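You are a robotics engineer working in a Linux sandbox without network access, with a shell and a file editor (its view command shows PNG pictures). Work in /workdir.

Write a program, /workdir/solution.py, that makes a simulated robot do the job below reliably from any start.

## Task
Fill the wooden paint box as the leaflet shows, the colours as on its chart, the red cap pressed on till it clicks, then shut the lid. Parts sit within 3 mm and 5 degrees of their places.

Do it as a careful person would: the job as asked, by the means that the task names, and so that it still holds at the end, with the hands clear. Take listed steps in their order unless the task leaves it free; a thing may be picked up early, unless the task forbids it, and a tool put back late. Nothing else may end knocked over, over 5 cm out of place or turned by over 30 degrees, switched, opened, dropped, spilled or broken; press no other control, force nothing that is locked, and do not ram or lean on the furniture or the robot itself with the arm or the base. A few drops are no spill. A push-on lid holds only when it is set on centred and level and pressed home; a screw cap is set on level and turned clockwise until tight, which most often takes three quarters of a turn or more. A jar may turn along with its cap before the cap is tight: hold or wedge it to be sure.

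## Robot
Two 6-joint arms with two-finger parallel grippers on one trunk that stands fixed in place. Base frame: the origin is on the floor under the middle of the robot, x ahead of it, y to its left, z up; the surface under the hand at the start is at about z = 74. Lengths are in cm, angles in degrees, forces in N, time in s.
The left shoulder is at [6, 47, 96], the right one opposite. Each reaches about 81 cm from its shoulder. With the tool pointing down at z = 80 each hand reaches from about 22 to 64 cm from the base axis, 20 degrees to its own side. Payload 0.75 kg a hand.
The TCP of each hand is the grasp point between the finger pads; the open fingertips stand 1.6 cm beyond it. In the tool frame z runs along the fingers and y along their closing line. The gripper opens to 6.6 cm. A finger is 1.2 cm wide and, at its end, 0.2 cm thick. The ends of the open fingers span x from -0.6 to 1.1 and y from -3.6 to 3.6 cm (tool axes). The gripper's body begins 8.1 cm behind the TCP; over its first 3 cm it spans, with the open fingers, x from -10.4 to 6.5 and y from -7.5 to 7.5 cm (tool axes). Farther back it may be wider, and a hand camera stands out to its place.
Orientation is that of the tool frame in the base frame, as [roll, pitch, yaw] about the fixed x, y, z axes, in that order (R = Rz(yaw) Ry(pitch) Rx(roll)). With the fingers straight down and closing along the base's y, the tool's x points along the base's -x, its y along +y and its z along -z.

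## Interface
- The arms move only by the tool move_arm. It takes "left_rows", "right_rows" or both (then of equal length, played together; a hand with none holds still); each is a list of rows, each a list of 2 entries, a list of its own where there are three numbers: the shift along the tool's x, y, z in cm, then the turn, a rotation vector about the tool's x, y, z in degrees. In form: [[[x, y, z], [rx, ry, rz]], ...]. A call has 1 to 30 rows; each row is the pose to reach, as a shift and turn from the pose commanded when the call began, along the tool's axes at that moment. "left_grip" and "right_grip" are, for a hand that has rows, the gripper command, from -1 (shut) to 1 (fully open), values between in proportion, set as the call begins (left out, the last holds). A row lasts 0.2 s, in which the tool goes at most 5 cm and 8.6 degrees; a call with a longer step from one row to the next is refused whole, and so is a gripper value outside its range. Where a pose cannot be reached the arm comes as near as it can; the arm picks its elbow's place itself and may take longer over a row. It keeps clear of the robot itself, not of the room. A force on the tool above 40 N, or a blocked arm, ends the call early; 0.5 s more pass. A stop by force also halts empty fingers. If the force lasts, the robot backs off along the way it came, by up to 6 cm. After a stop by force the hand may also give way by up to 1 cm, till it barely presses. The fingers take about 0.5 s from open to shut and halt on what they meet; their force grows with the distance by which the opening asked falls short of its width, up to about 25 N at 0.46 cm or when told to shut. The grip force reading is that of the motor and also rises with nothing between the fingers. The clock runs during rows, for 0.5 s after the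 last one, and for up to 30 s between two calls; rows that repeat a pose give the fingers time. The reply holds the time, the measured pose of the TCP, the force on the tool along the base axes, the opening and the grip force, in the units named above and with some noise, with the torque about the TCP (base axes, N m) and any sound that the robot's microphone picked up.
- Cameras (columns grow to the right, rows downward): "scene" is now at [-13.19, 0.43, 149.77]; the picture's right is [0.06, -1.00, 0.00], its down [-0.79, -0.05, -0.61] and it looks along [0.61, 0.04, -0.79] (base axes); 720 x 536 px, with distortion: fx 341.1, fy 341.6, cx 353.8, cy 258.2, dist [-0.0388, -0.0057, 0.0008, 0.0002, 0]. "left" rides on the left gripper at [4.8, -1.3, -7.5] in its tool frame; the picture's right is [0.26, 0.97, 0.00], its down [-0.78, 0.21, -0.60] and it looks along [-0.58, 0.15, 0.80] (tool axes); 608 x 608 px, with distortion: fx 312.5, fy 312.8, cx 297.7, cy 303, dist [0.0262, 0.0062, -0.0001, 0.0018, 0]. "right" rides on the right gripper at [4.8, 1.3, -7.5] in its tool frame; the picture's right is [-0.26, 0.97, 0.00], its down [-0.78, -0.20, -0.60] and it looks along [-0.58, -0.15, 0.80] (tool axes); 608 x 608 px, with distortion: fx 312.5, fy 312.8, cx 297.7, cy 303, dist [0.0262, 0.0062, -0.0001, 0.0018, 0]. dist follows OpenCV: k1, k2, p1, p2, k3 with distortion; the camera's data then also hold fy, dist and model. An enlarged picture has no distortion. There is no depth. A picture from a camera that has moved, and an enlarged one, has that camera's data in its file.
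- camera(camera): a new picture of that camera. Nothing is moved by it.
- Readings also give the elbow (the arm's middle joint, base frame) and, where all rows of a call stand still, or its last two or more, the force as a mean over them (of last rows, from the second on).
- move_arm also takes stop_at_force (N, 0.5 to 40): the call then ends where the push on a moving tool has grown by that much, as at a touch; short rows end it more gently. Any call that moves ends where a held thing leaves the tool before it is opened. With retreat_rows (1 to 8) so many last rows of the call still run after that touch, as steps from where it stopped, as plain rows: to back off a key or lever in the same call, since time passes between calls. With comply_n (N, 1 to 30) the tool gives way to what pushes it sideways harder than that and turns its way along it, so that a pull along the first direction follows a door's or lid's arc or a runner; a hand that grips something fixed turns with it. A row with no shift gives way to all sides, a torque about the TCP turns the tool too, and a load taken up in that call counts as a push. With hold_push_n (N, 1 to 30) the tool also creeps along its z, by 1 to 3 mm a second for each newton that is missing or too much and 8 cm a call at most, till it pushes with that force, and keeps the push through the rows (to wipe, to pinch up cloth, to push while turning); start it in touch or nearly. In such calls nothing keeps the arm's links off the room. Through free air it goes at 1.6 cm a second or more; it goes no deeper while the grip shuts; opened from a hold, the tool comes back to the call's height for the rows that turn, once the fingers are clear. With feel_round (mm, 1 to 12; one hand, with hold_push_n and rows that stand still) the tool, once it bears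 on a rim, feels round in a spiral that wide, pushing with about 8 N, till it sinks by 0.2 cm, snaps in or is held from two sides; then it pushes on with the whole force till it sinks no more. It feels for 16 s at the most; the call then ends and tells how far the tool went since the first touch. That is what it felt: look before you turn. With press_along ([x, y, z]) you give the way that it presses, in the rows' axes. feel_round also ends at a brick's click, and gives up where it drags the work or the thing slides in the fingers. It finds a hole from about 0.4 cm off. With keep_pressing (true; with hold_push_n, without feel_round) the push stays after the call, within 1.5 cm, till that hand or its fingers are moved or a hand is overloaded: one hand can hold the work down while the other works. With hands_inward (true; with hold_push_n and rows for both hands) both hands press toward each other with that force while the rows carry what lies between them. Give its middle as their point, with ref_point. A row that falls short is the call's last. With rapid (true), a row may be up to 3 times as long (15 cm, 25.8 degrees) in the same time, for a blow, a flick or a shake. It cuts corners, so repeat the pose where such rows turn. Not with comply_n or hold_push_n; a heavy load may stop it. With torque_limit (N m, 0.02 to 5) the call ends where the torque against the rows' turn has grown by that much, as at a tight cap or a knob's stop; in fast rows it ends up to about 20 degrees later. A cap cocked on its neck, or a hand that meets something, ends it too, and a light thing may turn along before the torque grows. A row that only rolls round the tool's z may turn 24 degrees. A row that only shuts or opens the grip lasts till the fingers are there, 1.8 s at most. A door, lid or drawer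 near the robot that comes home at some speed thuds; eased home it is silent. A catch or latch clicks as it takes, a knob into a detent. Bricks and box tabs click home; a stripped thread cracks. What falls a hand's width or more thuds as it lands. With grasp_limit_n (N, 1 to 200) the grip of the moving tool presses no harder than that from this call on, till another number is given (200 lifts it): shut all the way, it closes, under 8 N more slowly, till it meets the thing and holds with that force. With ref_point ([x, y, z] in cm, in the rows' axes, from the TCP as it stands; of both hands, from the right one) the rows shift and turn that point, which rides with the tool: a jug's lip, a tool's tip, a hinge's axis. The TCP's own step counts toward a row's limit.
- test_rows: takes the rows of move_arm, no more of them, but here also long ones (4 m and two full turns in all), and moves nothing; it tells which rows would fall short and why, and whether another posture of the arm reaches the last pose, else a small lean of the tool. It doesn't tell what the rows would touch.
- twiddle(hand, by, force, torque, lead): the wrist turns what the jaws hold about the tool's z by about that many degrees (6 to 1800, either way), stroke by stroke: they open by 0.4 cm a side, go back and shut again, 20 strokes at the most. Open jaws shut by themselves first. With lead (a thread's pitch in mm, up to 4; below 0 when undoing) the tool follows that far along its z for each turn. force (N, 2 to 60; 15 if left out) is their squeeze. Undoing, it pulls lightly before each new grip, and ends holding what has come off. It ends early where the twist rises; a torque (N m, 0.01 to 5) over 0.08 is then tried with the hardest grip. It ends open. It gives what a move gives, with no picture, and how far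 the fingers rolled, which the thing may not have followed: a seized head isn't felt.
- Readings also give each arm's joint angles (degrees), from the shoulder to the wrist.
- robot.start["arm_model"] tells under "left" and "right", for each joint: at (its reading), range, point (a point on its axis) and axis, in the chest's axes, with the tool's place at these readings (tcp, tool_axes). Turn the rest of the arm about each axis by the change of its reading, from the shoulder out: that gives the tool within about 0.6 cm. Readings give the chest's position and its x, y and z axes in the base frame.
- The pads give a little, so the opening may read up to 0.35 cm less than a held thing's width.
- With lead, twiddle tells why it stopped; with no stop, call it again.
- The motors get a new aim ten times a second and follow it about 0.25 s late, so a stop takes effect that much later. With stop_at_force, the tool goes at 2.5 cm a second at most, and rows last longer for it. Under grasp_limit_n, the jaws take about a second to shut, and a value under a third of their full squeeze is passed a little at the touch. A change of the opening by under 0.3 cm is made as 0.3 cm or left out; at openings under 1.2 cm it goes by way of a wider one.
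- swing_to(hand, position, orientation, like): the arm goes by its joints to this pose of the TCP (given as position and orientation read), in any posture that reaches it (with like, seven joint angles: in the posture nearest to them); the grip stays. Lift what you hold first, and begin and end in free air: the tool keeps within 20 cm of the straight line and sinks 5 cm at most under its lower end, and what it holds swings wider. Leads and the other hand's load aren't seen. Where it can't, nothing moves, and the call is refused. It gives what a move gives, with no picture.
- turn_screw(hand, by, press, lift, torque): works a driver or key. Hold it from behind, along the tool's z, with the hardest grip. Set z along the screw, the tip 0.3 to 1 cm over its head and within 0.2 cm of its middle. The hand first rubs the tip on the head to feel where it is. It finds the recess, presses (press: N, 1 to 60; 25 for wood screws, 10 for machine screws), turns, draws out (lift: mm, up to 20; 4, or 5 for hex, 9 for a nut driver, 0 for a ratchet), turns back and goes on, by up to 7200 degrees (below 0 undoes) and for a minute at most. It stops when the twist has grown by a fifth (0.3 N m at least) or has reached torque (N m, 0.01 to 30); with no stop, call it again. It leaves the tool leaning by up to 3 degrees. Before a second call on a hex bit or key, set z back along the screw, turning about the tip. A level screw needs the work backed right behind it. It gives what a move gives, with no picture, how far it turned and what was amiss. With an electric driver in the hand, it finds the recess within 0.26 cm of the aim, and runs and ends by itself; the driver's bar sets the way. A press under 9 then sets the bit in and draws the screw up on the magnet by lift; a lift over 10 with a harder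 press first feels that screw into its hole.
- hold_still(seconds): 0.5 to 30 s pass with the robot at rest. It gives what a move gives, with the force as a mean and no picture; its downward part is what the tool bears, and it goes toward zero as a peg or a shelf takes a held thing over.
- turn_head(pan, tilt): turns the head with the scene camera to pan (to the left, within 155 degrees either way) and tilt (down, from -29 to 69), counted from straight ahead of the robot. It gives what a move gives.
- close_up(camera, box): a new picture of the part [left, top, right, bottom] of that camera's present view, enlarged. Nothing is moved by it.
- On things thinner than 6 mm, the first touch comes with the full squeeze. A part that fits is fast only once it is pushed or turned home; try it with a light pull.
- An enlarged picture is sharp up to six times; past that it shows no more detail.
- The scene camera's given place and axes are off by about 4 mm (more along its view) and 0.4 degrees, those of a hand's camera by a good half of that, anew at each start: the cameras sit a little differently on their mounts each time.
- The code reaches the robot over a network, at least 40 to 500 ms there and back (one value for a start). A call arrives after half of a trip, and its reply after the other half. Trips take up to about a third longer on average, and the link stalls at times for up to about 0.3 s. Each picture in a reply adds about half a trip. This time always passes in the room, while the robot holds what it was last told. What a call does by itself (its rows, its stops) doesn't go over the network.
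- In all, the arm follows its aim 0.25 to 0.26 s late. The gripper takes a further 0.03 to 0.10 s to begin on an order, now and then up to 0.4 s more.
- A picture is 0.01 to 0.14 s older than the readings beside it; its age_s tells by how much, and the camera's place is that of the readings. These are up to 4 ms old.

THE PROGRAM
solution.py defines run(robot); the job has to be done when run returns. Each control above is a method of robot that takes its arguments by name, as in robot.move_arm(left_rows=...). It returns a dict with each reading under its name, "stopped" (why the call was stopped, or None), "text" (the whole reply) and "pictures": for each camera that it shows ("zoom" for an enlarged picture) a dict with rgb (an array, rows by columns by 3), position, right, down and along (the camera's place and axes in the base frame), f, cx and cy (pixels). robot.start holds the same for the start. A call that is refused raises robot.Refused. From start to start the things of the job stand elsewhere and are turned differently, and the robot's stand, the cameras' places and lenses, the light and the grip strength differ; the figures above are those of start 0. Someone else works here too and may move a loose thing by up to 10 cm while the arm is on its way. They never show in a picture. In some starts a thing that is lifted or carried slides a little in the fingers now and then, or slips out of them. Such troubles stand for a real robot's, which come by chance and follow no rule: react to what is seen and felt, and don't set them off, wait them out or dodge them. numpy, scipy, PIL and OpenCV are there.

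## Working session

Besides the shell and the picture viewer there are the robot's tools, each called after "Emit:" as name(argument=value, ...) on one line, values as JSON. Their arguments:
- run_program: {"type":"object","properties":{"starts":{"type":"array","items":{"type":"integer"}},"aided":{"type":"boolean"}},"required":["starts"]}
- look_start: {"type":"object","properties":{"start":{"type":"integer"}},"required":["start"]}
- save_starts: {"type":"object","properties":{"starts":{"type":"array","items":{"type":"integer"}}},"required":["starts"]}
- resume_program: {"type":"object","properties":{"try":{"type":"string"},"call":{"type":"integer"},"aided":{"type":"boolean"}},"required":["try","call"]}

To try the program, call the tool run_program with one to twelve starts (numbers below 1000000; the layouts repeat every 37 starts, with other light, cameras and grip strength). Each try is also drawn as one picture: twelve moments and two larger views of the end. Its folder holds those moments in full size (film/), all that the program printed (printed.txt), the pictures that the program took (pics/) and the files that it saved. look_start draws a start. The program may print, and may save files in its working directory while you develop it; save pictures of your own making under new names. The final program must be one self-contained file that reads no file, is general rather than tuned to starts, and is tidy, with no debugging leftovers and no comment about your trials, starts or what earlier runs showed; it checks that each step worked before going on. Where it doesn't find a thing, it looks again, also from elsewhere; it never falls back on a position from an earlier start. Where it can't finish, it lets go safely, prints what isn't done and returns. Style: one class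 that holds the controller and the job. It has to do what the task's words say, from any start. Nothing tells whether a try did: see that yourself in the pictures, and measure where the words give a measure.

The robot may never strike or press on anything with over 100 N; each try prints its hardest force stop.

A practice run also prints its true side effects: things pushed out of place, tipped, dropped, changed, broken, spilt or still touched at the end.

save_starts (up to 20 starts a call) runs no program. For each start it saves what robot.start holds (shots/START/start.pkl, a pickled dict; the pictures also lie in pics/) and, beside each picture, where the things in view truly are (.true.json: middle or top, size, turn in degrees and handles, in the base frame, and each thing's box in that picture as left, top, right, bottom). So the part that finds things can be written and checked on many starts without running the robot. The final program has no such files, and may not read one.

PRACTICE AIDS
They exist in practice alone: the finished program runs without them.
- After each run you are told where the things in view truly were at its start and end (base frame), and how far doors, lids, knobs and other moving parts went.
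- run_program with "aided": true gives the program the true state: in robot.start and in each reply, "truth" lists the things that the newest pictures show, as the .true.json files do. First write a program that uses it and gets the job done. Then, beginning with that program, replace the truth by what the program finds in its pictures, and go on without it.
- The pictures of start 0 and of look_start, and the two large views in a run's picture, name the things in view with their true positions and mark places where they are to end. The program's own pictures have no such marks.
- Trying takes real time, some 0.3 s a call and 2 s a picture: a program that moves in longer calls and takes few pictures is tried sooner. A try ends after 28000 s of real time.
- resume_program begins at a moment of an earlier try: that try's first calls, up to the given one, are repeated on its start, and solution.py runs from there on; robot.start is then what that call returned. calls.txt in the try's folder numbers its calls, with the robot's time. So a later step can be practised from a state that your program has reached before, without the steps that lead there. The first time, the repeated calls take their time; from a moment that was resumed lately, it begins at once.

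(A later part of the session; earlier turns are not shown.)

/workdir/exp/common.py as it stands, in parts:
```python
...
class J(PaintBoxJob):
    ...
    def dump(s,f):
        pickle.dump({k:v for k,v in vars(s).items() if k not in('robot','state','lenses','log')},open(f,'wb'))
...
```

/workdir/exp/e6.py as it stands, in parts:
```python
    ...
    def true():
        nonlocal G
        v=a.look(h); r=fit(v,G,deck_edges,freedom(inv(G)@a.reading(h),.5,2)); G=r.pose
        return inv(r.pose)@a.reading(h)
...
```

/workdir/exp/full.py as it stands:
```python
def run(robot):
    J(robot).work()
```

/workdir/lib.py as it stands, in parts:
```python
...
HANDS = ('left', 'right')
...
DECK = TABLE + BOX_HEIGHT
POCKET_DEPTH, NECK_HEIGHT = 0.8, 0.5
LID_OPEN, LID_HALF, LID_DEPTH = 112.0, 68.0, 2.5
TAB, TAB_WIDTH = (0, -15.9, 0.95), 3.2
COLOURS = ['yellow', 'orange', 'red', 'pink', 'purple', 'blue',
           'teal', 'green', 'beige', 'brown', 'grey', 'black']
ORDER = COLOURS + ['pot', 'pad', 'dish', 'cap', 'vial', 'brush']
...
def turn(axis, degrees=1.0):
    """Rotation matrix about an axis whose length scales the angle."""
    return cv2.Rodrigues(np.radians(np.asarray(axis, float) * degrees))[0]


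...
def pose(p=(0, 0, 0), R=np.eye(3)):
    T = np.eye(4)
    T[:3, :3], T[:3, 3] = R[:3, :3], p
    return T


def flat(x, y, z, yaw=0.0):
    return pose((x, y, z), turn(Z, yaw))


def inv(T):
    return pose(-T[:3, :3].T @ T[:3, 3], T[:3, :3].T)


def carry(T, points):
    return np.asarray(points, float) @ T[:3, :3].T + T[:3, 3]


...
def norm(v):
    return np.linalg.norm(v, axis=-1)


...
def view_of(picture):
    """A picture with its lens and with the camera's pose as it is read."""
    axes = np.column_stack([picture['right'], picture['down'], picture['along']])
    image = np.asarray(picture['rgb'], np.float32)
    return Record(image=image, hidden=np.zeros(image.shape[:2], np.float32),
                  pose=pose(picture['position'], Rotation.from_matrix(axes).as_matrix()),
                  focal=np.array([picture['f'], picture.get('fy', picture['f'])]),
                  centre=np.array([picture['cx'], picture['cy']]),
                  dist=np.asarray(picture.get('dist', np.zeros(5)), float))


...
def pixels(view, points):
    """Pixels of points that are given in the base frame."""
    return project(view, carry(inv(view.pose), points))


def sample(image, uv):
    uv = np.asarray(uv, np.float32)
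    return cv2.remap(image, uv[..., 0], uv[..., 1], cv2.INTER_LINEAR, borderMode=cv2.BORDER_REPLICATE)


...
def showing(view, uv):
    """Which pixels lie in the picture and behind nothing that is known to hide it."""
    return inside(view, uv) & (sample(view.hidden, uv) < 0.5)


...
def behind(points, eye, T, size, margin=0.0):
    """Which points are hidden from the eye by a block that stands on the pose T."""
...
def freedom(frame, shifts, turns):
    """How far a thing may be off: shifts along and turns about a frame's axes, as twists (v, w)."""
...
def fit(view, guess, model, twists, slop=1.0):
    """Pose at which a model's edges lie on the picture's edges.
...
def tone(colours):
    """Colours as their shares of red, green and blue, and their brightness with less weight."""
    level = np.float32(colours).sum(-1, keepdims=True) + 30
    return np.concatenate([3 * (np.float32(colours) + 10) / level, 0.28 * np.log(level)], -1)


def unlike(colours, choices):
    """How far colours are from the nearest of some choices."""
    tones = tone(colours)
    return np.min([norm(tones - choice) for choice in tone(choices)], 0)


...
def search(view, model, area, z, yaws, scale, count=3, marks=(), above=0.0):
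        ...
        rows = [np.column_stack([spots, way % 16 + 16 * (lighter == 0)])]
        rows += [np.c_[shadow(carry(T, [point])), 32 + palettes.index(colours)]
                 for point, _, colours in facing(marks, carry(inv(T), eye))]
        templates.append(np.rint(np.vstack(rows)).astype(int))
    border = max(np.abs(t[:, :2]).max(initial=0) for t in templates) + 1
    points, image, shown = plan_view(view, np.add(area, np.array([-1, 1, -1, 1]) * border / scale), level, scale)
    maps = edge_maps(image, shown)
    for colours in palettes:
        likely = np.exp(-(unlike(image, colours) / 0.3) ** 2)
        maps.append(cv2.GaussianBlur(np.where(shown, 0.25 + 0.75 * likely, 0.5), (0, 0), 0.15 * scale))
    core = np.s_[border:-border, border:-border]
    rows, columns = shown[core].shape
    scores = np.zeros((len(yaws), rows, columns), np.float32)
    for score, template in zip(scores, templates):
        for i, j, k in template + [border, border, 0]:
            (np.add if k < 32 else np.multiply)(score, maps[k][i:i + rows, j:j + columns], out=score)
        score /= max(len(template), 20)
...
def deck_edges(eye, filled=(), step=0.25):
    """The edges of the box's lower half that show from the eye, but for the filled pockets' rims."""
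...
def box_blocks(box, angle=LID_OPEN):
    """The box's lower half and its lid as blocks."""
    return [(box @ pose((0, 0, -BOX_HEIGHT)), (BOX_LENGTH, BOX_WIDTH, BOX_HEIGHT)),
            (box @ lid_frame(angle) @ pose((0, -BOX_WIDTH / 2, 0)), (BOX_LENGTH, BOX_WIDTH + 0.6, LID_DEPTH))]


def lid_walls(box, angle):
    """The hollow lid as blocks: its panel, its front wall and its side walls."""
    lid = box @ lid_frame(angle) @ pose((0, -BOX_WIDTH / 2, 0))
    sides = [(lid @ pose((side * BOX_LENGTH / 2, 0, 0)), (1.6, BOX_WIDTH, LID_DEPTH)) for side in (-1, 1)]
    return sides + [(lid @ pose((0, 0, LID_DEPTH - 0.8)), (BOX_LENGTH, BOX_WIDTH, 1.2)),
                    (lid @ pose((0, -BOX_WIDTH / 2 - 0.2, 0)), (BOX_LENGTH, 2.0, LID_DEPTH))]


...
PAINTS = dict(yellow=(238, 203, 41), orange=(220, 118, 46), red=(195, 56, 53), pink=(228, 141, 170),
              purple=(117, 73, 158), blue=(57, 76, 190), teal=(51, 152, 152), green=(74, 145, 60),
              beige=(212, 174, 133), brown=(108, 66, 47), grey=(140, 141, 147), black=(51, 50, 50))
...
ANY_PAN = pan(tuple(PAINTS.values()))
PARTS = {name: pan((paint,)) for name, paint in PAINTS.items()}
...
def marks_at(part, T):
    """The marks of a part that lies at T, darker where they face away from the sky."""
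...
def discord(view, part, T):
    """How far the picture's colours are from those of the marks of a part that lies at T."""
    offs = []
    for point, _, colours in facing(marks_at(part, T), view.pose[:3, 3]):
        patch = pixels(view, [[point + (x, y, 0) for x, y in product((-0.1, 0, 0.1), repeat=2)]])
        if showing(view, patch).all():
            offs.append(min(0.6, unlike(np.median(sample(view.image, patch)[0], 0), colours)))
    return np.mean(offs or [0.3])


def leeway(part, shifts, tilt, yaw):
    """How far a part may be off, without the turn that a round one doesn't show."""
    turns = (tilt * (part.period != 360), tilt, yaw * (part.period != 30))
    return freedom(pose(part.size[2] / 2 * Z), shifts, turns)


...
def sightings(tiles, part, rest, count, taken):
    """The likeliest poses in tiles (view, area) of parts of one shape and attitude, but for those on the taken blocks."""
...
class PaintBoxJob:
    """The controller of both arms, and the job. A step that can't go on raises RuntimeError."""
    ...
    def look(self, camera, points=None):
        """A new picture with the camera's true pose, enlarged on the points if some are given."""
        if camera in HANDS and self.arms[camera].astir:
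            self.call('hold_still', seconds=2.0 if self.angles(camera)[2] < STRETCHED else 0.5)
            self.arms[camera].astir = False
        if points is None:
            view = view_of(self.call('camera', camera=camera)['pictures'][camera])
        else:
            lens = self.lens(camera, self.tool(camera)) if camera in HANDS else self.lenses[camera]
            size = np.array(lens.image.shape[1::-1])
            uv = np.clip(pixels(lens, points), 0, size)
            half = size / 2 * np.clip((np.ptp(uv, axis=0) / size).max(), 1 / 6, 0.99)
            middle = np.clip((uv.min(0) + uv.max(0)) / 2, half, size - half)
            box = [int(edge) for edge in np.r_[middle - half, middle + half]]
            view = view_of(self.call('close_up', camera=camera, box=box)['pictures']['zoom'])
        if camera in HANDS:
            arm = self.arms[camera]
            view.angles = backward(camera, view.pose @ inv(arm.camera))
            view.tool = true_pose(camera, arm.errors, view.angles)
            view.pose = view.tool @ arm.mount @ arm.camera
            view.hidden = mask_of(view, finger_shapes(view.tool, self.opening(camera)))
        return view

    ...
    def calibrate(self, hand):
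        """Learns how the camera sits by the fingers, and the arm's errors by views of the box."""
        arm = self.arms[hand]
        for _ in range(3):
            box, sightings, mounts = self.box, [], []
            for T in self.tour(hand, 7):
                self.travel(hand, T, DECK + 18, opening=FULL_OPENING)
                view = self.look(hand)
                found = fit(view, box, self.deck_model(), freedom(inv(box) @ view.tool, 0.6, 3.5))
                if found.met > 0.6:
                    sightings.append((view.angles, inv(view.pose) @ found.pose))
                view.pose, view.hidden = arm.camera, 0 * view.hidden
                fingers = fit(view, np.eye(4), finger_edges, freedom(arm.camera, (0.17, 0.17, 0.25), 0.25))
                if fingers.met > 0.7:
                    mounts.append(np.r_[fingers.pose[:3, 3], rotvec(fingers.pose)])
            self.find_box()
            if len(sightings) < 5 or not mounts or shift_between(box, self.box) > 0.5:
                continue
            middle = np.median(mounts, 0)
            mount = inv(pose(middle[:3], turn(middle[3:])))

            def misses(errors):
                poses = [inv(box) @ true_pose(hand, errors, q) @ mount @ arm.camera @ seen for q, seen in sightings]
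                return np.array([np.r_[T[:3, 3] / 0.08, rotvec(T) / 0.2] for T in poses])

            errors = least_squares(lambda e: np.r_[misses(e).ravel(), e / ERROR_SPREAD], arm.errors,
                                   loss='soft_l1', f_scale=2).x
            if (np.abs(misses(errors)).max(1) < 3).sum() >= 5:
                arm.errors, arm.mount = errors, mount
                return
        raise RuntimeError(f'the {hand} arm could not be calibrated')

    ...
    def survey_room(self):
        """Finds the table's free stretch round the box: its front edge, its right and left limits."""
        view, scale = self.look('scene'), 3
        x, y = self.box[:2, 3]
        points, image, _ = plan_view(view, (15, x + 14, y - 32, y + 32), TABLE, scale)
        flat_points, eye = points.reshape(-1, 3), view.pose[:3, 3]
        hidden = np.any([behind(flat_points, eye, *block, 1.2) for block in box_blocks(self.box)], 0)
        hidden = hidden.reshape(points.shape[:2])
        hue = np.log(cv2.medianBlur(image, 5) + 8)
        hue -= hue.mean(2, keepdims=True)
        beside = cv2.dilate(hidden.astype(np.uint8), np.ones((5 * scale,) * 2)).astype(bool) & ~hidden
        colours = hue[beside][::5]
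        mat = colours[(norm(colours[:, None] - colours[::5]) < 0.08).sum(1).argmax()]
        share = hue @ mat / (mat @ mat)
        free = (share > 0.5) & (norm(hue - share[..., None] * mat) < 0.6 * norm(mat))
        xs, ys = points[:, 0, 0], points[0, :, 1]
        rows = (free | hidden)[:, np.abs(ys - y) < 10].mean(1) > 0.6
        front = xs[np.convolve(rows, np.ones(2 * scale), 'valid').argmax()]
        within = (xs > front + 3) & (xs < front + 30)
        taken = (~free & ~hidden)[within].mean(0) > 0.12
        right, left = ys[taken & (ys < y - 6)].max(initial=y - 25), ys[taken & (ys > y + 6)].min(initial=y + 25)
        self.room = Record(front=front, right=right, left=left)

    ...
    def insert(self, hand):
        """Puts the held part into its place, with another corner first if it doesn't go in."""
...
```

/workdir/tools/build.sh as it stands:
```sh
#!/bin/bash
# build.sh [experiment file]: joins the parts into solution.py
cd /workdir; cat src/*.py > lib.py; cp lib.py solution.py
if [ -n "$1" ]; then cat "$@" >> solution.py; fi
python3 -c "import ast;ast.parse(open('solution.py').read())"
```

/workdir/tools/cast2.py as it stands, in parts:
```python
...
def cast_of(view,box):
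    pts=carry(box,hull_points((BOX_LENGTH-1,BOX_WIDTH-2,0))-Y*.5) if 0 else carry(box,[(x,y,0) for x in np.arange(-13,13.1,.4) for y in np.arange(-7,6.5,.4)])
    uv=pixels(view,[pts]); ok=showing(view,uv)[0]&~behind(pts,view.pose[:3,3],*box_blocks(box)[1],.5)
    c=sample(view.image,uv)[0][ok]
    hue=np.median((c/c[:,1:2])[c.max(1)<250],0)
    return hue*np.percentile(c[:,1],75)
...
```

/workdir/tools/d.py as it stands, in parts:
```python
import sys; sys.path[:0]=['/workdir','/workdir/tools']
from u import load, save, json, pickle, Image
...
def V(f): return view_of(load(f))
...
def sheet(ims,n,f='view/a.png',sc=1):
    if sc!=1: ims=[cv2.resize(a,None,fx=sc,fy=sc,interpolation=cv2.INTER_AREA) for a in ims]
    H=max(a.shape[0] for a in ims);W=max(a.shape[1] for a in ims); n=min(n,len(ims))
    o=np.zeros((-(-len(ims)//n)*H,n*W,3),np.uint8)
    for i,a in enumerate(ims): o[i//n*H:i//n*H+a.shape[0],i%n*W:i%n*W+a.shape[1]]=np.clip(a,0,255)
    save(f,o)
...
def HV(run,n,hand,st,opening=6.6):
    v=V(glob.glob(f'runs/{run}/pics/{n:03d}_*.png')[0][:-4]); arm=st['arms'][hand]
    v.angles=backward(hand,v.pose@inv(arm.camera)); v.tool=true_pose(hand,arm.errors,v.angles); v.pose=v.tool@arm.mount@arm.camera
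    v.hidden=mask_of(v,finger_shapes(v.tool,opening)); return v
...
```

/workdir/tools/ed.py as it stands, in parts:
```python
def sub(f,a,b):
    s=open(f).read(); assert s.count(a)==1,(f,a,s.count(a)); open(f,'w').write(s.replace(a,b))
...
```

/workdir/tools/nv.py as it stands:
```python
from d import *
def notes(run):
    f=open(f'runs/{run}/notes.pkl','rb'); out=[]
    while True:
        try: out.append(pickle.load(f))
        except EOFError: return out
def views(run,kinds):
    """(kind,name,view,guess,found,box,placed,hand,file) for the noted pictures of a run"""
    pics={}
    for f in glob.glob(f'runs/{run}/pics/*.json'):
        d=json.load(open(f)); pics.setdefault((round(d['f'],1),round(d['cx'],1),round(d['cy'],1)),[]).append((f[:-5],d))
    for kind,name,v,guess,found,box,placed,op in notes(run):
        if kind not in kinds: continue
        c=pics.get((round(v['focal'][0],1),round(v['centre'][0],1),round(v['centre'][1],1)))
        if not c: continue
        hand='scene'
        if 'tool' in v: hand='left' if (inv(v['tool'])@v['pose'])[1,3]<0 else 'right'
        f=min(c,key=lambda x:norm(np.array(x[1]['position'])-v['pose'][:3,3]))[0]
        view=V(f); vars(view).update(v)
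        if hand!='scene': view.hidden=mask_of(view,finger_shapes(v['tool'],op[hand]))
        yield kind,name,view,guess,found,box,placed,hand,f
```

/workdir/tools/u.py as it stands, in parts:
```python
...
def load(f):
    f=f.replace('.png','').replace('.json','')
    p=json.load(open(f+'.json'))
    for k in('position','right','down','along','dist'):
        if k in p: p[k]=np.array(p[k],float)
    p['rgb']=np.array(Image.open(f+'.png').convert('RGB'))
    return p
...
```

View /workdir/view/a.png

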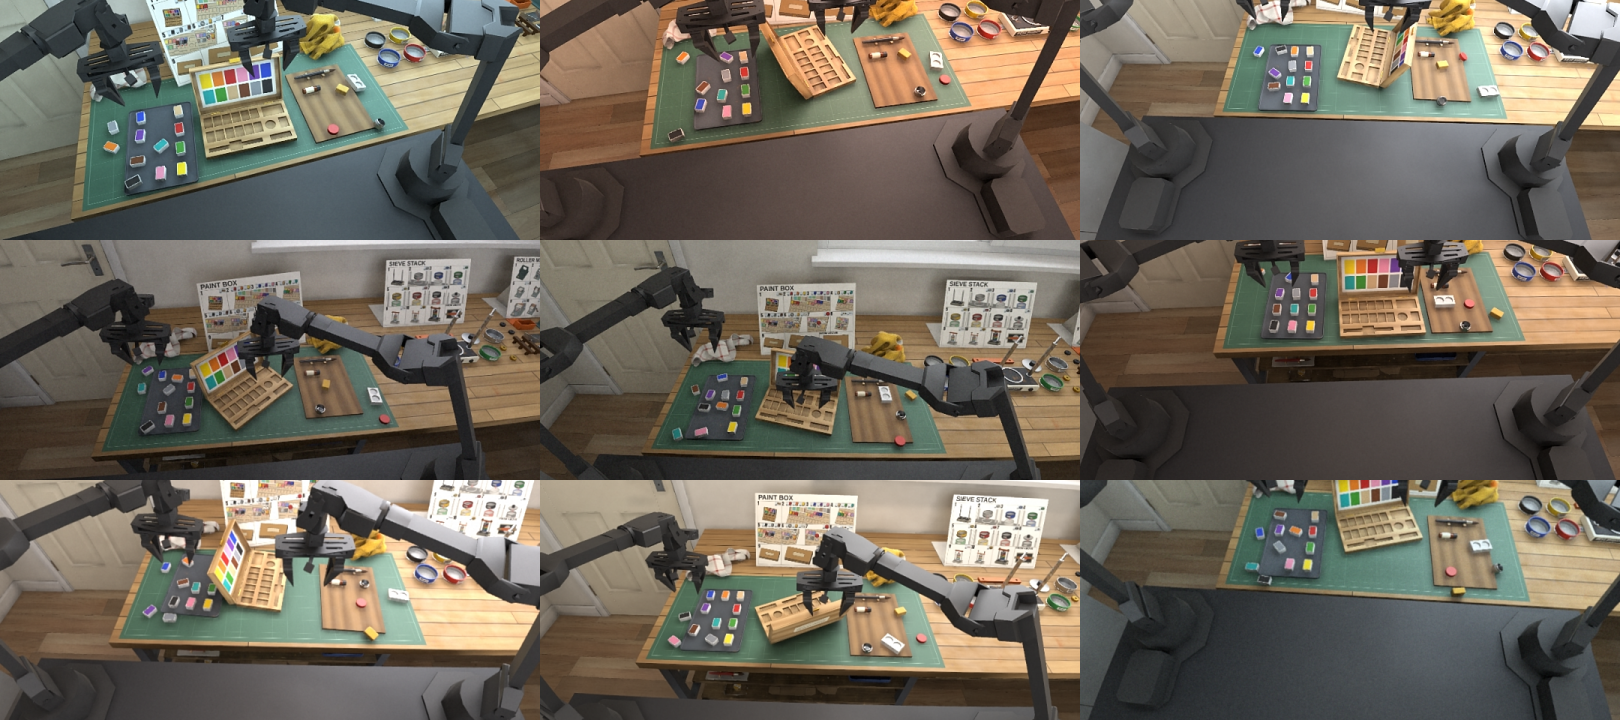

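```bash
cd /workdir; cat tools/ed.py; cp -r src /tmp/src_bak_037; cat > /tmp/e.py <<'E'
import sys; sys.path.insert(0,'/workdir/tools')
from ed import *
sub(F,"""    return Record(image=image, hidden=np.zeros(image.shape[:2], np.float32),
""","""    return Record(image=image, hidden=np.zeros(image.shape[:2], np.float32), cast=np.ones(3),
""")
sub(F,'''def unlike(colours, choices):
    """How far colours are from the nearest of some choices."""
    tones = tone(colours)
    return np.min([norm(tones - choice) for choice in tone(choices)], 0)
''','''def unlike(colours, choices, cast):
    """How far colours are from the nearest of some choices, as a camera with this colour cast shows them."""
    tones = tone(colours)
    return np.min([norm(tones - choice) for choice in tone(np.minimum(cast * choices, 255))], 0)
''')
sub(F,"unlike(image, colours) / 0.3","unlike(image, colours, view.cast) / 0.3")
sub(P,"unlike(np.median(sample(view.image, patch)[0], 0), colours)","unlike(np.median(sample(view.image, patch)[0], 0), colours, view.cast)")
sub(H,"POCKET_DEPTH, NECK_HEIGHT = 0.8, 0.5\n","WOOD = (190, 158, 119)\nPOCKET_DEPTH, NECK_HEIGHT = 0.8, 0.5\n")
sub(M,"def lid_walls(box, angle):",'''def cast_of(view, box):
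    """A camera's gain for red, green and blue, from how it shows the wood of the empty deck."""
    points = carry(box, list(product(np.arange(-13, 13.1, 0.4), np.arange(-7, 6.5, 0.4), [0])))
    uv = pixels(view, [points])
    shown = showing(view, uv)[0] & ~behind(points, view.pose[:3, 3], *box_blocks(box)[1], 0.5)
    colours = sample(view.image, uv)[0][shown] + 1
    unclipped = colours[colours.max(1) <= max(250, colours.max(1).min())]
    return np.median(unclipped / unclipped[:, 1:2], 0) * np.percentile(colours[:, 1], 75) / WOOD


def lid_walls(box, angle):''')
sub(J,"""        if camera in HANDS:
            arm = self.arms[camera]
            view.angles""","""        view.cast = self.lenses[camera].cast
        if camera in HANDS:
            arm = self.arms[camera]
            view.angles""")
sub(J,"box, sightings, mounts = self.box, [], []","box, sightings, mounts, casts = self.box, [], [], []")
sub(J,"""                    sightings.append((view.angles, inv(view.pose) @ found.pose))
""","""                    sightings.append((view.angles, inv(view.pose) @ found.pose))
                    casts.append(cast_of(view, found.pose))
""")
sub(J,"arm.errors, arm.mount = errors, mount","arm.errors, arm.mount, self.lenses[hand].cast = errors, mount, np.median(casts, 0)")
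sub(J,'"""Learns how the camera sits by the fingers, and the arm\'s errors by views of the box."""','"""Learns how the camera sits by the fingers, and its colour cast and the arm\'s errors by views of the box."""')
sub(J,"""        x, y = self.box[:2, 3]
        points, image, _""","""        self.lenses['scene'].cast = cast = cast_of(view, self.box)
        x, y = self.box[:2, 3]
        points, image, _""")
sub(J,"hue = np.log(cv2.medianBlur(image, 5) + 8)","hue = np.log(cv2.medianBlur(image, 5) / cast + 8)")
E
python3 /tmp/e.py; tools/build.sh exp/common.py exp/full.py
cat > tools/room.py <<'E'
from d import *
rooms=json.load(open('tools/rooms.json'))
class R: start=pickle.load(open('shots/8/start.pkl','rb'))
rng=np.random.default_rng(0)
for run in sorted(glob.glob('runs/*')):
    n=int(run.split('start')[1]); fs=sorted(f for f in glob.glob(run+'/pics/0[01]?_scene.png') if '000_' not in f)
    if not fs or not os.path.exists(run+'/log.txt'): continue
    l=[x for x in open(run+'/log.txt') if ' room box' in x]
    if not l: continue
    import re
    a=[float(x) for x in re.findall(r'-?\d+\.?\d*(?:e-?\d+)?',l[0].split('room box')[1].split('{')[0])]
    res=[]
    for g in [(1,1,1),(.87,1.02,1.14),(1.15,.96,.88),(.95,1.1,.95),(1.05,.9,1.05),(.7,.7,.7),(1.3,1.3,1.3)]:
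        j=PaintBoxJob(R()); j.box=pose(a[:3],turn(a[3:6]))
        v=V(fs[0][:-4]); v.image=np.minimum(v.image*np.float32(g),255); j.look=lambda c:v
        j.survey_room(); res.append([j.room.front,j.room.left,j.room.right])
    res=np.array(res); t=rooms[str(n%37)]
    print(run[5:],n%37,res[0].round(1),'true',np.round(t,1),'span %.1f'%(res[0,1]-res[0,2]),'dev',np.abs(res-res[0]).max(0).round(1),j.lenses['scene'].cast/1.3)
E
python3 tools/room.py
```

```text
def sub(f,a,b):
    s=open(f).read(); assert s.count(a)==1,(f,a,s.count(a)); open(f,'w').write(s.replace(a,b))
def span(f,a,b,new):
    s=open(f).read(); i=s.index(a); j=s.index(b,i); open(f,'w').write(s[:i]+new+s[j:])
J='src/60_job.py'; P='src/40_parts.py'; M='src/30_models.py'; F='src/20_fit.py'; G='src/10_geom.py'; H='src/00_head.py'
022_start12 12 [ 36.   16.7 -18.3] true [36.1 17. ] span 35.0 dev [0. 0. 0.] [1.09 1.05 1.01]
022_start33 33 [ 40.   17.2 -18.5] true [38.4 17.1] span 35.7 dev [0. 0. 0.] [1.08 1.07 1.05]
022_start36 36 [ 34.    5.8 -28.5] true [34.3  5.3] span 34.3 dev [0. 0. 0.] [0.96 0.97 0.98]
022_start8 8 [ 25.7  17.3 -19.4] true [25.4 17.8] span 36.7 dev [0. 0. 0.] [1.08 1.07 1.03]
024_start2 2 [ 30.3  17.7 -19.3] true [30.4 17.8] span 37.0 dev [0.  0.3 0. ] [1.04 1.02 1.03]
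024_start22 22 [ 30.3  12.4 -23.9] true [28.4 12.8] span 36.3 dev [0. 0. 0.] [1.04 0.99 0.93]
024_start33 33 [ 40.   17.2 -18.5] true [38.4 17.1] span 35.7 dev [0. 0. 0.] [1.08 1.07 1.05]
024_start8 8 [ 25.7  17.3 -19.4] true [25.4 17.8] span 36.7 dev [0. 0. 0.] [1.08 1.07 1.03]
026_start33 33 [ 40.   17.2 -18.5] true [38.4 17.1] span 35.7 dev [0. 0. 0.] [1.08 1.07 1.05]
027_start49 12 [ 36.   17.1 -18.2] true [36.1 17. ] span 35.3 dev [0. 0. 0.] [1.01 0.97 0.94]
027_start60 23 [ 24.7  12.7 -23.3] true [25.3 12.8] span 36.0 dev [0. 0. 0.] [1.21 1.17 1.13]
029_start60 23 [ 24.7  12.7 -23.3] true [25.3 12.8] span 36.0 dev [0.  0.3 0. ] [1.21 1.17 1.13]
030_start108 34 [ 25.7   5.7 -28.9] true [25.   5.5] span 34.7 dev [0.  0.7 0. ] [0.99 0.98 0.96]
030_start110 36 [ 34.7   5.5 -28.8] true [34.3  5.3] span 34.3 dev [0. 0. 0.] [1.11 1.05 1.02]
030_start114 3 [29.7 27.3 -6.7] true [30.3 27.8] span 34.0 dev [0.  0.3 0.3] [1.26 1.22 1.12]
030_start120 9 [ 25.3   5.6 -28.8] true [25.8  5.6] span 34.3 dev [0. 0. 0.] [1.02 1.01 0.97]
033_start144 33 [ 40.  17. -19.] true [38.4 17.1] span 36.0 dev [0. 0. 0.] [0.9  0.92 0.94]
033_start145 34 [ 24.7   5.8 -28.9] true [25.   5.5] span 34.7 dev [0. 0. 0.] [0.96 0.97 0.96]
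033_start147 36 [ 35.7   5.9 -28.4] true [34.3  5.3] span 34.3 dev [0. 0. 0.] [0.96 0.99 1.02]
033_start157 9 [ 24.7   5.5 -28.2] true [25.8  5.6] span 33.7 dev [0. 0. 0.] [1.09 1.13 1.15]
034_start153 5 [ 35.   16.9 -18.4] true [38.2 16.7] span 35.3 dev [0. 0. 0.] [1.   1.03 1.08]
034_start161 13 [ 34.3  11.  -24.7] true [35. 12.] span 35.7 dev [0.  0.3 0. ] [1.01 0.99 0.97]
034_start168 20 [ 30.   17.1 -16.6] true [35.7 15.6] span 33.7 dev [0.  0.  0.3] [1.08 1.04 0.99]
034_start172 24 [ 35.3  16.4 -18.2] true [35.6 15.9] span 34.7 dev [0. 0. 0.] [0.99 1.   1.05]
034_start173 25 [ 35.3  13.4 -22.9] true [35.4 12.8] span 36.3 dev [0. 0. 0.] [0.85 0.84 0.83]
034_start181 33 [ 39.   16.7 -19. ] true [38.4 17.1] span 35.7 dev [0. 0. 0.] [1.08 1.07 1.07]
037_start185 0 [ 24.7  17.1 -18.3] true [25.3 17.8] span 35.3 dev [0. 0. 0.] [1.01 1.03 1.08]
037_start186 1 [ 29.3  10.9 -24.4] true [29.9 11.1] span 35.3 dev [0. 0. 0.] [0.91 0.88 0.85]
037_start187 2 [ 29.3  17.1 -19.6] true [30.4 17.8] span 36.7 dev [0. 0. 0.] [1.07 1.02 0.97]
037_start188 3 [30.  27.4 -6.6] true [30.3 27.8] span 34.0 dev [0.  0.  0.3] [1.02 1.03 1.04]
037_start189 4 [ 24.7  17.9 -19.8] true [25.3 17.8] span 37.7 dev [0. 0. 0.] [0.98 0.94 0.92]
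037_start191 6 [ 25.3  22.1 -13.9] true [28.2 20.8] span 36.0 dev [0. 0. 0.] [1.17 1.14 1.07]
037_start199 14 [ 24.7  23.2 -13.8] true [25.  22.6] span 37.0 dev [0.  0.  0.3] [1.05 1.09 1.11]
037_start200 15 [ 25.    9.7 -23.3] true [25.  10.9] span 33.0 dev [0.  0.  0.7] [1.04 0.95 0.88]
037_start207 22 [ 30.7  12.  -24.3] true [28.4 12.8] span 36.3 dev [0. 0. 0.] [1.01 1.03 1.02]
037_start208 23 [ 25.   12.  -24.3] true [25.3 12.8] span 36.3 dev [0. 0. 0.] [0.96 1.08 1.12]
037_start215 30 [29.  25.2 -8.8] true [30.6 25.8] span 34.0 dev [0. 0. 0.] [1.2  1.24 1.25]
```

```bash
cd /workdir; for s in 185 186 187 188 189 191 199 200 207 215; do echo "== $s $(tail -1 runs/037_start$s/log.txt | cut -c1-20)"; grep -E "ERR|STOP|SOUND|TEXT" runs/037_start$s/log.txt | cut -c1-170; done; grep -B6 -A3 "red has moved" runs/037_start185/log.txt | cut -c1-200
```

```text
== 185 1157.9 #730 lid angl
 327.9 #183 ERR red the red has moved
 346.5 #193 ERR red the red has moved
 937.2 #597 SOUND heard: snap
== 186 1133.4 #746 lid angl
 964.6 #633 SOUND heard: snap
== 187 1515.0 #818 lid angl
 928.7 #507 ERR pot the pot is not where it was
1167.2 #630 SOUND heard: snap
1270.8 #690 ERR vial the vial does not go into its place
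== 188 1079.0 #723 lid angl
 895.2 #606 SOUND heard: snap
== 189 1098.9 #708 lid angl
 894.0 #585 SOUND heard: snap
== 191 1293.4 #735 lid angl
1060.7 #610 SOUND heard: snap
== 199 1314.2 #769 lid angl
 573.4 #311 ERR green the green is not where it was
1110.7 #655 SOUND heard: snap
== 200 1129.2 #747 lid angl
 297.8 #163 ERR red the red has moved
 315.9 #173 ERR red the red has moved
 953.1 #633 SOUND heard: snap
== 207 1238.0 #771 lid angl
1040.0 #659 SOUND heard: snap
== 215 1072.4 #695 lid angl
 888.0 #581 SOUND heard: snap
 320.6 #177 box box [ 0.02  0.01 -0.04] [0.  0.2 0.4] met 0.98 n 648  
 320.6 #177 seated orange [ 0.06  0.04 -0.01] [ 0.2  0.3 -0.6] met 0.98 n 310 disc 0.25 
 320.6 #177 snug orange snug 0.98 loose 0.98 discord 0.25 [ 0.06  0.04 -0.01] [ 0.2  0.3 -0.6]
 320.6 #177 PLAN red left az 180 lean 7 cost 0.7 stage None
 325.1 #180 sight red [-0.1   0.07 -0.04] [ 1.2 -0.6  0.2] met 0.82 n 316 disc 0.29 
 327.9 #183 sight red [0.03 0.03 0.02] [-0.2 -0.4 -0.1] met 0.71 n 274 disc 0.34 
 327.9 #183 ERR red the red has moved
 334.6 #187 merit pink 0.74 [31.66 26.84 75.06] tilt 2 | 0.54 [52.04 20.97 75.35] tilt 0 | 0.38 [43.1  27.83 75.27] tilt 0 |
 334.6 #187 merit purple 0.34 [43.1  27.83 75.27] tilt 0 | 0.20 [31.66 26.84 75.06] tilt 2 | 0.10 [37.24 31.41 75.27] tilt 0 |
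 334.6 #187 merit blue 0.16 [43.1  27.83 75.27] tilt 0 | 0.10 [37.24 31.41 75.27] tilt 0 | 0.09 [52.04 20.97 75.35] tilt 0 |
--
 334.6 #187 merit brown 0.43 [52.04 20.97 75.35] tilt 0 | 0.23 [31.66 26.84 75.06] tilt 2 | 0.16 [43.1  27.83 75.27] tilt 0 |
 334.6 #187 merit grey 0.71 [43.1  27.83 75.27] tilt 0 | 0.52 [52.04 20.97 75.35] tilt 0 | 0.37 [31.66 26.84 75.06] tilt 2 |
 334.6 #187 merit black 0.54 [31.93 31.26 75.18] tilt 0 | 0.51 [43.1  27.83 75.27] tilt 0 | 0.40 [52.04 20.97 75.35] tilt 0 |
 334.6 #187 PLAN red left az 180 lean 7 cost 0.7 stage None
 343.8 #190 sight red [-0.08  0.03 -0.  ] [ 0.9 -0.6  0.3] met 0.80 n 310 disc 0.28 
 346.5 #193 sight red [ 0.02  0.06 -0.01] [ 0.2 -0.5  0.1] met 0.71 n 274 disc 0.34 
 346.5 #193 ERR red the red has moved
 353.2 #197 merit pink 0.65 [31.55 26.75 75.22] tilt 0 | 0.53 [52.04 20.97 75.35] tilt 0 | 0.39 [43.1  27.83 75.28] tilt 0 |
 353.2 #197 merit purple 0.35 [43.1  27.83 75.28] tilt 0 | 0.10 [31.55 26.75 75.22] tilt 0 | 0.09 [37.24 31.41 75.27] tilt 0 |
 353.2 #197 merit blue 0.18 [43.1  27.83 75.28] tilt 0 | 0.09 [37.24 31.41 75.27] tilt 0 | 0.09 [52.04 20.97 75.35] tilt 0 |
```

View /workdir/runs/034_start168/pics/000_scene.png

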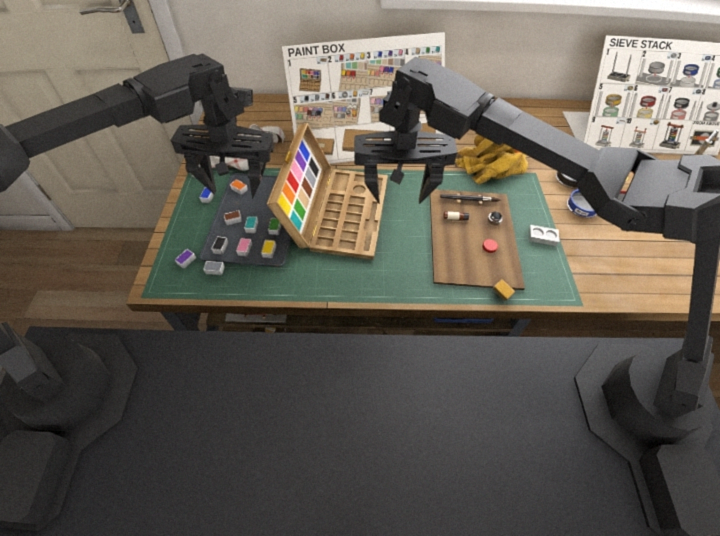

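```bash
cd /workdir; cat > tools/disc.py <<'E'
from nv import *
import re
from multiprocessing import Pool
def casts(run):
    st=pickle.load(open(glob.glob(f'runs/{run}/state_*_ready.pkl')[0],'rb'))
    l=[x for x in open(f'runs/{run}/log.txt') if ' room box' in x]
    a=[float(x) for x in re.findall(r'-?\d+\.?\d*(?:e-?\d+)?',l[0].split('room box')[1].split('{')[0])]; box=pose(a[:3],turn(a[3:6]))
    out={}
    for h in HANDS:
        ns=sorted(int(os.path.basename(f).split('_')[0]) for f in glob.glob(f'runs/{run}/pics/*_{h}.png'))[1:8]
        cs=[]
        for n in ns:
            v=HV(run,n,h,st); f=fit(v,box,deck_edges,freedom(inv(box)@v.tool,.3,1.5))
            if f.met>.6: cs.append(cast_of(v,f.pose))
        out[h]=np.median(cs,0); 
    return out
def one(run):
    c=casts(run); rows=[]
    for kind,name,view,guess,found,box,placed,hand,f in views(run,('sight',)):
        if hand=='scene': continue
        view.cast=np.ones(3); d0=discord(view,PARTS[name],found)
        o0=min([discord(view,PARTS[n],found) for n in COLOURS if n!=name]) if name in COLOURS else 0
        view.cast=c[hand]; d1=discord(view,PARTS[name],found)
        o1=min([discord(view,PARTS[n],found) for n in COLOURS if n!=name]) if name in COLOURS else 0
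        ms=[np.median(sample(view.image,pixels(view,[[p+(x,y,0) for x,y in product((-.1,0,.1),repeat=2)]]))[0],0)/view.cast for p,nn,_ in marks_at(PARTS[name],found)[:2]]
        rows.append((run,name,d0,o0,d1,o1,f,np.mean(ms,0)))
    print(run,c,flush=True)
    return rows
if __name__=='__main__':
    cv2.setNumThreads(1)
    runs=[r for r in sorted(os.listdir('runs')) if r[:3] in sys.argv[1:]]
    with Pool(2) as p: rows=sum(p.map(one,runs),[])
    pickle.dump(rows,open('/tmp/disc.pkl','wb'))
    for name in ORDER:
        a=np.array([r[2:6] for r in rows if r[1]==name]); m=np.median([r[7] for r in rows if r[1]==name],0)
        print('%-7s'%name,len(a),'old',np.percentile(a[:,0],(50,90,98)),'new',np.percentile(a[:,2],(50,90,98)),'other',np.percentile(a[:,3],(2,50)),'seen',m.round(),PAINTS.get(name))
E
python3 tools/disc.py 033 034 037
```

```text
033_start144 {'left': array([0.99, 1.01, 1.06]), 'right': array([0.96, 0.93, 0.91])}
033_start157 {'left': array([1.24, 1.27, 1.29]), 'right': array([1.  , 1.02, 0.98])}
034_start153 {'left': array([1.14, 1.18, 1.28]), 'right': array([0.99, 0.98, 1.  ])}
033_start145 {'left': array([1.04, 1.04, 1.1 ]), 'right': array([1.06, 1.02, 0.93])}
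034_start161 {'left': array([1.05, 1.14, 1.2 ]), 'right': array([1.1 , 1.06, 1.02])}
033_start147 {'left': array([1.37, 1.33, 1.34]), 'right': array([1.04, 1.02, 0.98])}
034_start168 {'left': array([1.24, 1.25, 1.28]), 'right': array([0.94, 0.92, 0.86])}
034_start181 {'left': array([1.07, 1.09, 1.16]), 'right': array([0.92, 0.91, 0.91])}
034_start172 {'left': array([0.98, 0.99, 1.03]), 'right': array([0.87, 0.89, 0.9 ])}
037_start185 {'left': array([1.1 , 1.13, 1.15]), 'right': array([1.06, 1.06, 1.07])}
034_start173 {'left': array([1.1 , 1.08, 1.1 ]), 'right': array([1.44, 1.42, 1.43])}
037_start186 {'left': array([1.05, 1.02, 0.99]), 'right': array([1.07, 1.02, 0.93])}
037_start187 {'left': array([1.15, 1.13, 1.12]), 'right': array([1.1 , 1.  , 0.91])}
037_start191 {'left': array([1.55, 1.48, 1.47]), 'right': array([1.21, 1.16, 1.06])}
037_start188 {'left': array([1.14, 1.22, 1.36]), 'right': array([1.13, 1.2 , 1.23])}
037_start199 {'left': array([0.98, 1.03, 1.04]), 'right': array([1.05, 1.03, 0.98])}
037_start189 {'left': array([1.1 , 1.06, 1.06]), 'right': array([1.02, 0.96, 0.92])}
037_start200 {'left': array([1.09, 1.13, 1.14]), 'right': array([1.  , 0.97, 0.91])}
037_start207 {'left': array([1.01, 0.99, 1.  ]), 'right': array([0.97, 0.96, 0.93])}
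037_start208 {'left': array([1.12, 1.1 , 1.03]), 'right': array([0.78, 0.78, 0.72])}
037_start215 {'left': array([1.41, 1.44, 1.35]), 'right': array([1.13, 1.12, 1.11])}
yellow  44 old [0.08 0.15 0.35] new [0.11 0.2  0.28] other [0.23 0.41] seen [181. 156.  28.] (238, 203, 41)
orange  53 old [0.1  0.16 0.25] new [0.1  0.19 0.25] other [0.17 0.31] seen [175.  97.  42.] (220, 118, 46)
red     57 old [0.1  0.29 0.34] new [0.13 0.3  0.34] other [0.2  0.39] seen [155.  52.  50.] (195, 56, 53)
pink    50 old [0.06 0.11 0.34] new [0.09 0.19 0.38] other [0.15 0.29] seen [172. 105. 129.] (228, 141, 170)
purple  56 old [0.07 0.13 0.16] new [0.08 0.15 0.16] other [0.28 0.47] seen [ 92.  60. 133.] (117, 73, 158)
blue    67 old [0.08 0.12 0.18] new [0.09 0.14 0.18] other [0.3  0.57] seen [ 47.  63. 153.] (57, 76, 190)
teal    46 old [0.09 0.13 0.18] new [0.1  0.13 0.17] other [0.37 0.6 ] seen [ 37. 122. 122.] (51, 152, 152)
green   44 old [0.11 0.18 0.26] new [0.11 0.18 0.27] other [0.36 0.6 ] seen [ 59. 109.  49.] (74, 145, 60)
beige   58 old [0.07 0.14 0.21] new [0.07 0.15 0.18] other [0.2  0.29] seen [164. 139. 107.] (212, 174, 133)
brown   42 old [0.1  0.17 0.26] new [0.1  0.17 0.2 ] other [0.24 0.32] seen [88. 57. 43.] (108, 66, 47)
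grey    50 old [0.06 0.12 0.13] new [0.08 0.13 0.14] other [0.13 0.21] seen [105. 109. 117.] (140, 141, 147)
black   48 old [0.07 0.1  0.11] new [0.06 0.1  0.15] other [0.19 0.3 ] seen [43. 43. 44.] (51, 50, 50)
pot     45 old [0.08 0.12 0.18] new [0.06 0.09 0.13] other [0. 0.] seen [90. 94. 98.] None
pad     48 old [0.08 0.15 0.22] new [0.09 0.14 0.15] other [0. 0.] seen [187. 151.  73.] None
dish    42 old [0.04 0.07 0.11] new [0.05 0.07 0.07] other [0. 0.] seen [212. 216. 227.] None
cap     42 old [0.08 0.13 0.16] new [0.09 0.13 0.15] other [0. 0.] seen [182.  68.  68.] None
vial    46 old [0.08 0.12 0.15] new [0.06 0.09 0.12] other [0. 0.] seen [202. 197. 185.] None
brush   40 old [0.11 0.14 0.15] new [0.11 0.13 0.13] other [0. 0.] seen [70. 71. 76.] None
```

```bash
cd /workdir; python3 - <<'E'
import sys; sys.path.insert(0,'/workdir/tools')
from d import *
rows=pickle.load(open('/tmp/disc.pkl','rb'))
bad=[r for r in rows if r[4]>.26]
for r in bad: print(r[0],r[1],np.round(r[2:6],2),r[7].round())
sheet([V(r[6]).image for r in bad[:24]],8,'view/a.png',.33)
E
```

```text
033_start145 pot [0.33 0.   0.27 0.  ] [90. 72. 54.]
037_start185 red [0.29 0.22 0.29 0.23] [145.  61.  61.]
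037_start185 red [0.34 0.2  0.33 0.21] [139.  63.  64.]
037_start185 red [0.28 0.23 0.28 0.25] [136.  55.  56.]
037_start185 red [0.34 0.2  0.34 0.21] [142.  65.  66.]
037_start189 red [0.28 0.22 0.3  0.2 ] [159.  71.  72.]
037_start191 pink [0.05 0.26 0.27 0.34] [132.  84.  99.]
037_start199 green [0.6  0.16 0.6  0.12] [51. 55. 61.]
037_start200 red [0.3  0.21 0.3  0.23] [164.  72.  72.]
037_start200 red [0.3  0.22 0.3  0.23] [155.  67.  67.]
037_start208 yellow [0.6  0.05 0.6  0.08] [50. 53. 56.]
037_start208 pink [0.34 0.13 0.38 0.15] [65. 68. 72.]
037_start208 orange [0.6  0.18 0.6  0.18] [100.  92.  94.]
037_start208 red [0.6  0.1  0.6  0.12] [62. 65. 72.]
037_start208 red [0.24 0.33 0.29 0.3 ] [146.  57.  58.]
037_start208 red [0.28 0.23 0.31 0.22] [131.  57.  58.]
037_start208 pink [0.43 0.07 0.47 0.09] [57. 60. 64.]
037_start208 blue [0.6  0.08 0.6  0.1 ] [60. 62. 67.]
037_start208 beige [0.28 0.36 0.28 0.37] [133. 108.  82.]
```

View /workdir/view/a.png

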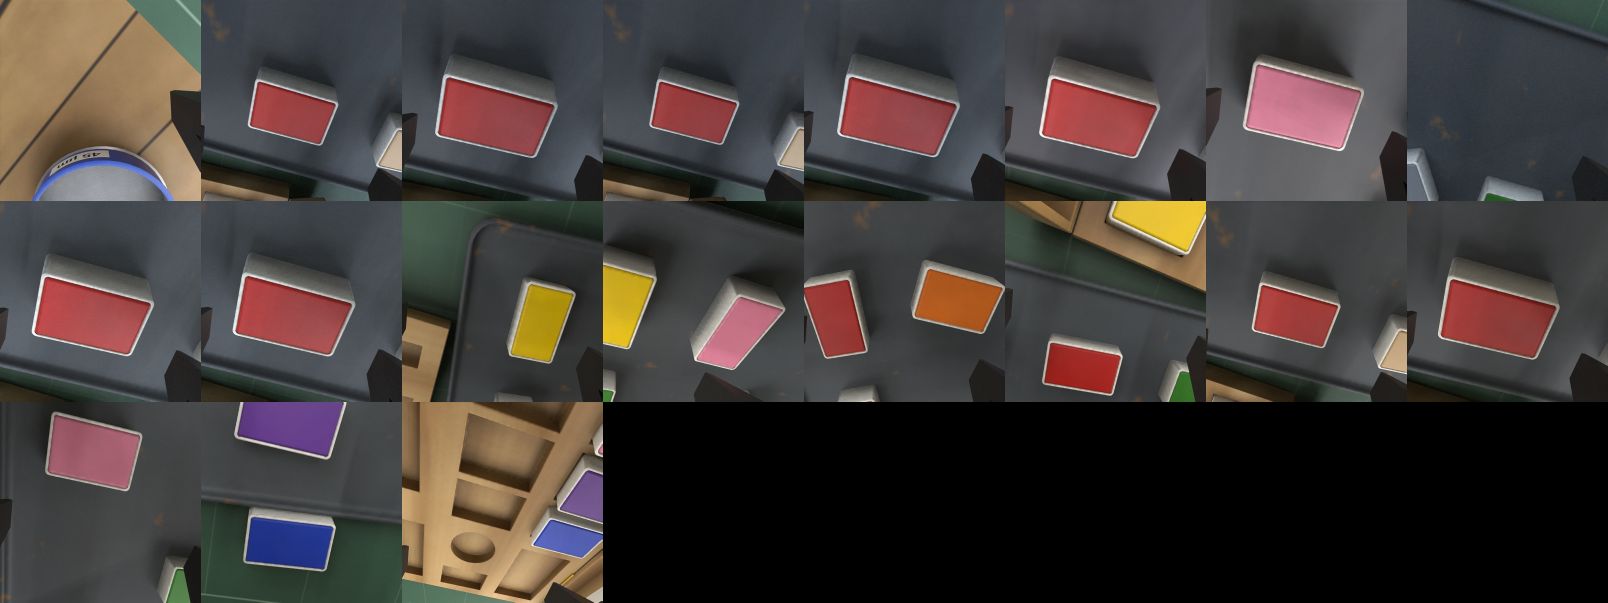

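```bash
cd /workdir; cat > tools/col.py <<'E'
from d import *
rows=[]
if not os.path.exists('/tmp/col.pkl'):
  for d in sorted(glob.glob('shots/*'),key=lambda s:int(s.split('/')[1])):
    n=int(d.split('/')[1]); v=V(d+'/pics/000_scene'); th=json.load(open(d+'/pics/000_scene.true.json'))['things']
    b=[t for t in th if 'paint box' in t['name']]
    T0=flat(*b[0]['centre'][:2],DECK,b[0]['yaw']); 
    T=fit(v,T0,lambda e:deck_edges(e),freedom(np.eye(4),(.6,.6,0),(0,0,2))).pose
    cast=cast_of(v,T)
    for t in th:
        name=t['name'].split()[0]
        if 'paint pan' not in t['name'] or t['tilt']>5: continue
        P=pose(T[:3,3]-T0[:3,3])@flat(*t['centre'][:2],t['foot_top_z'][0],t['yaw'])
        f=fit(v,P,ANY_PAN.edges,leeway(ANY_PAN,(.3,.3,0),0,3))
        if f.met<.7: continue
        c=[np.median(sample(v.image,pixels(v,[[p+(x,y,0) for x,y in product((-.1,0,.1),repeat=2)]]))[0],0) for p,nn,_ in marks_at(ANY_PAN,f.pose)[:2]]
        rows.append((n,name,np.array(c),cast))
  pickle.dump(rows,open('/tmp/col.pkl','wb'))
rows=pickle.load(open('/tmp/col.pkl','rb'))
hand=[(r[0],r[1],r[7][None],np.ones(3)) for r in pickle.load(open('/tmp/disc.pkl','rb')) if r[1] in COLOURS and r[4]<.35]
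for title,R in (('scene',rows),('hand',hand)):
  for label,usecast,var in (('plain',0,[(1,0)]),('cast',1,[(1,0)]),('sheen',1,[(1,0),(.7,15)]),('sheen2',1,[(1,0),(.65,22)])):
    own=[];mar=[]
    for n,name,c,cast in R:
        D={k:unlike(c,[a*np.array(p)+b for a,b in var],cast if usecast else np.ones(3)).mean() for k,p in PAINTS.items()}
        own.append(D[name]); mar.append(min(v for k,v in D.items() if k!=name)-D[name])
    print(title,label,len(own),'own',np.percentile(own,(50,90,99,100)),'margin',np.percentile(mar,(0,1,5,50)),[(R[i][0],R[i][1]) for i in np.argsort(mar)[:4]])
for k in COLOURS: print(k,np.median([r[2].mean(0)/r[3] for r in rows if r[1]==k],0).round(),PAINTS[k])
E
python3 tools/col.py
```

```text
Traceback (most recent call last):
  File "/workdir/tools/col.py", line 24, in <module>
    for n,name,c,cast in R:
        ^^^^^^^^^^^^^
ValueError: too many values to unpack (expected 4)
```

```bash
cd /workdir; rm /tmp/col.pkl; python3 tools/col.py
```

```text
scene plain 715 own [0.07 0.13 0.22 0.62] margin [-0.44  0.03  0.15  0.29] [(25, 'orange'), (22, 'purple'), (20, 'orange'), (208, 'brown')]
scene cast 715 own [0.06 0.12 0.19 0.62] margin [-0.45  0.08  0.18  0.29] [(25, 'orange'), (22, 'purple'), (20, 'orange'), (11, 'grey')]
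scene sheen 715 own [0.05 0.07 0.12 0.48] margin [-0.34  0.14  0.19  0.31] [(25, 'orange'), (20, 'orange'), (22, 'purple'), (11, 'grey')]
scene sheen2 715 own [0.05 0.08 0.12 0.43] margin [-0.29  0.14  0.17  0.3 ] [(25, 'orange'), (22, 'purple'), (20, 'orange'), (11, 'grey')]
hand plain 608 own [0.09 0.15 0.36 0.42] margin [-0.24 -0.12  0.05  0.28] [('037_start191', 'orange'), ('037_start185', 'red'), ('037_start185', 'red'), ('037_start191', 'orange')]
hand cast 608 own [0.09 0.15 0.36 0.42] margin [-0.24 -0.12  0.05  0.28] [('037_start191', 'orange'), ('037_start185', 'red'), ('037_start185', 'red'), ('037_start191', 'orange')]
hand sheen 608 own [0.07 0.12 0.18 0.23] margin [-0.1   0.03  0.11  0.26] [('037_start191', 'orange'), ('037_start191', 'orange'), ('037_start185', 'red'), ('037_start185', 'red')]
hand sheen2 608 own [0.07 0.12 0.16 0.19] margin [-0.04  0.03  0.1   0.25] [('037_start191', 'orange'), ('037_start208', 'beige'), ('037_start208', 'beige'), ('033_start144', 'grey')]
yellow [234. 205.  42.] (238, 203, 41)
orange [209. 118.  54.] (220, 118, 46)
red [181.  57.  54.] (195, 56, 53)
pink [227. 142. 169.] (228, 141, 170)
purple [105.  69. 147.] (117, 73, 158)
blue [ 52.  71. 169.] (57, 76, 190)
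teal [ 53. 149. 149.] (51, 152, 152)
green [ 76. 143.  66.] (74, 145, 60)
beige [194. 166. 131.] (212, 174, 133)
brown [100.  65.  47.] (108, 66, 47)
grey [133. 135. 141.] (140, 141, 147)
black [44. 44. 44.] (51, 50, 50)
```

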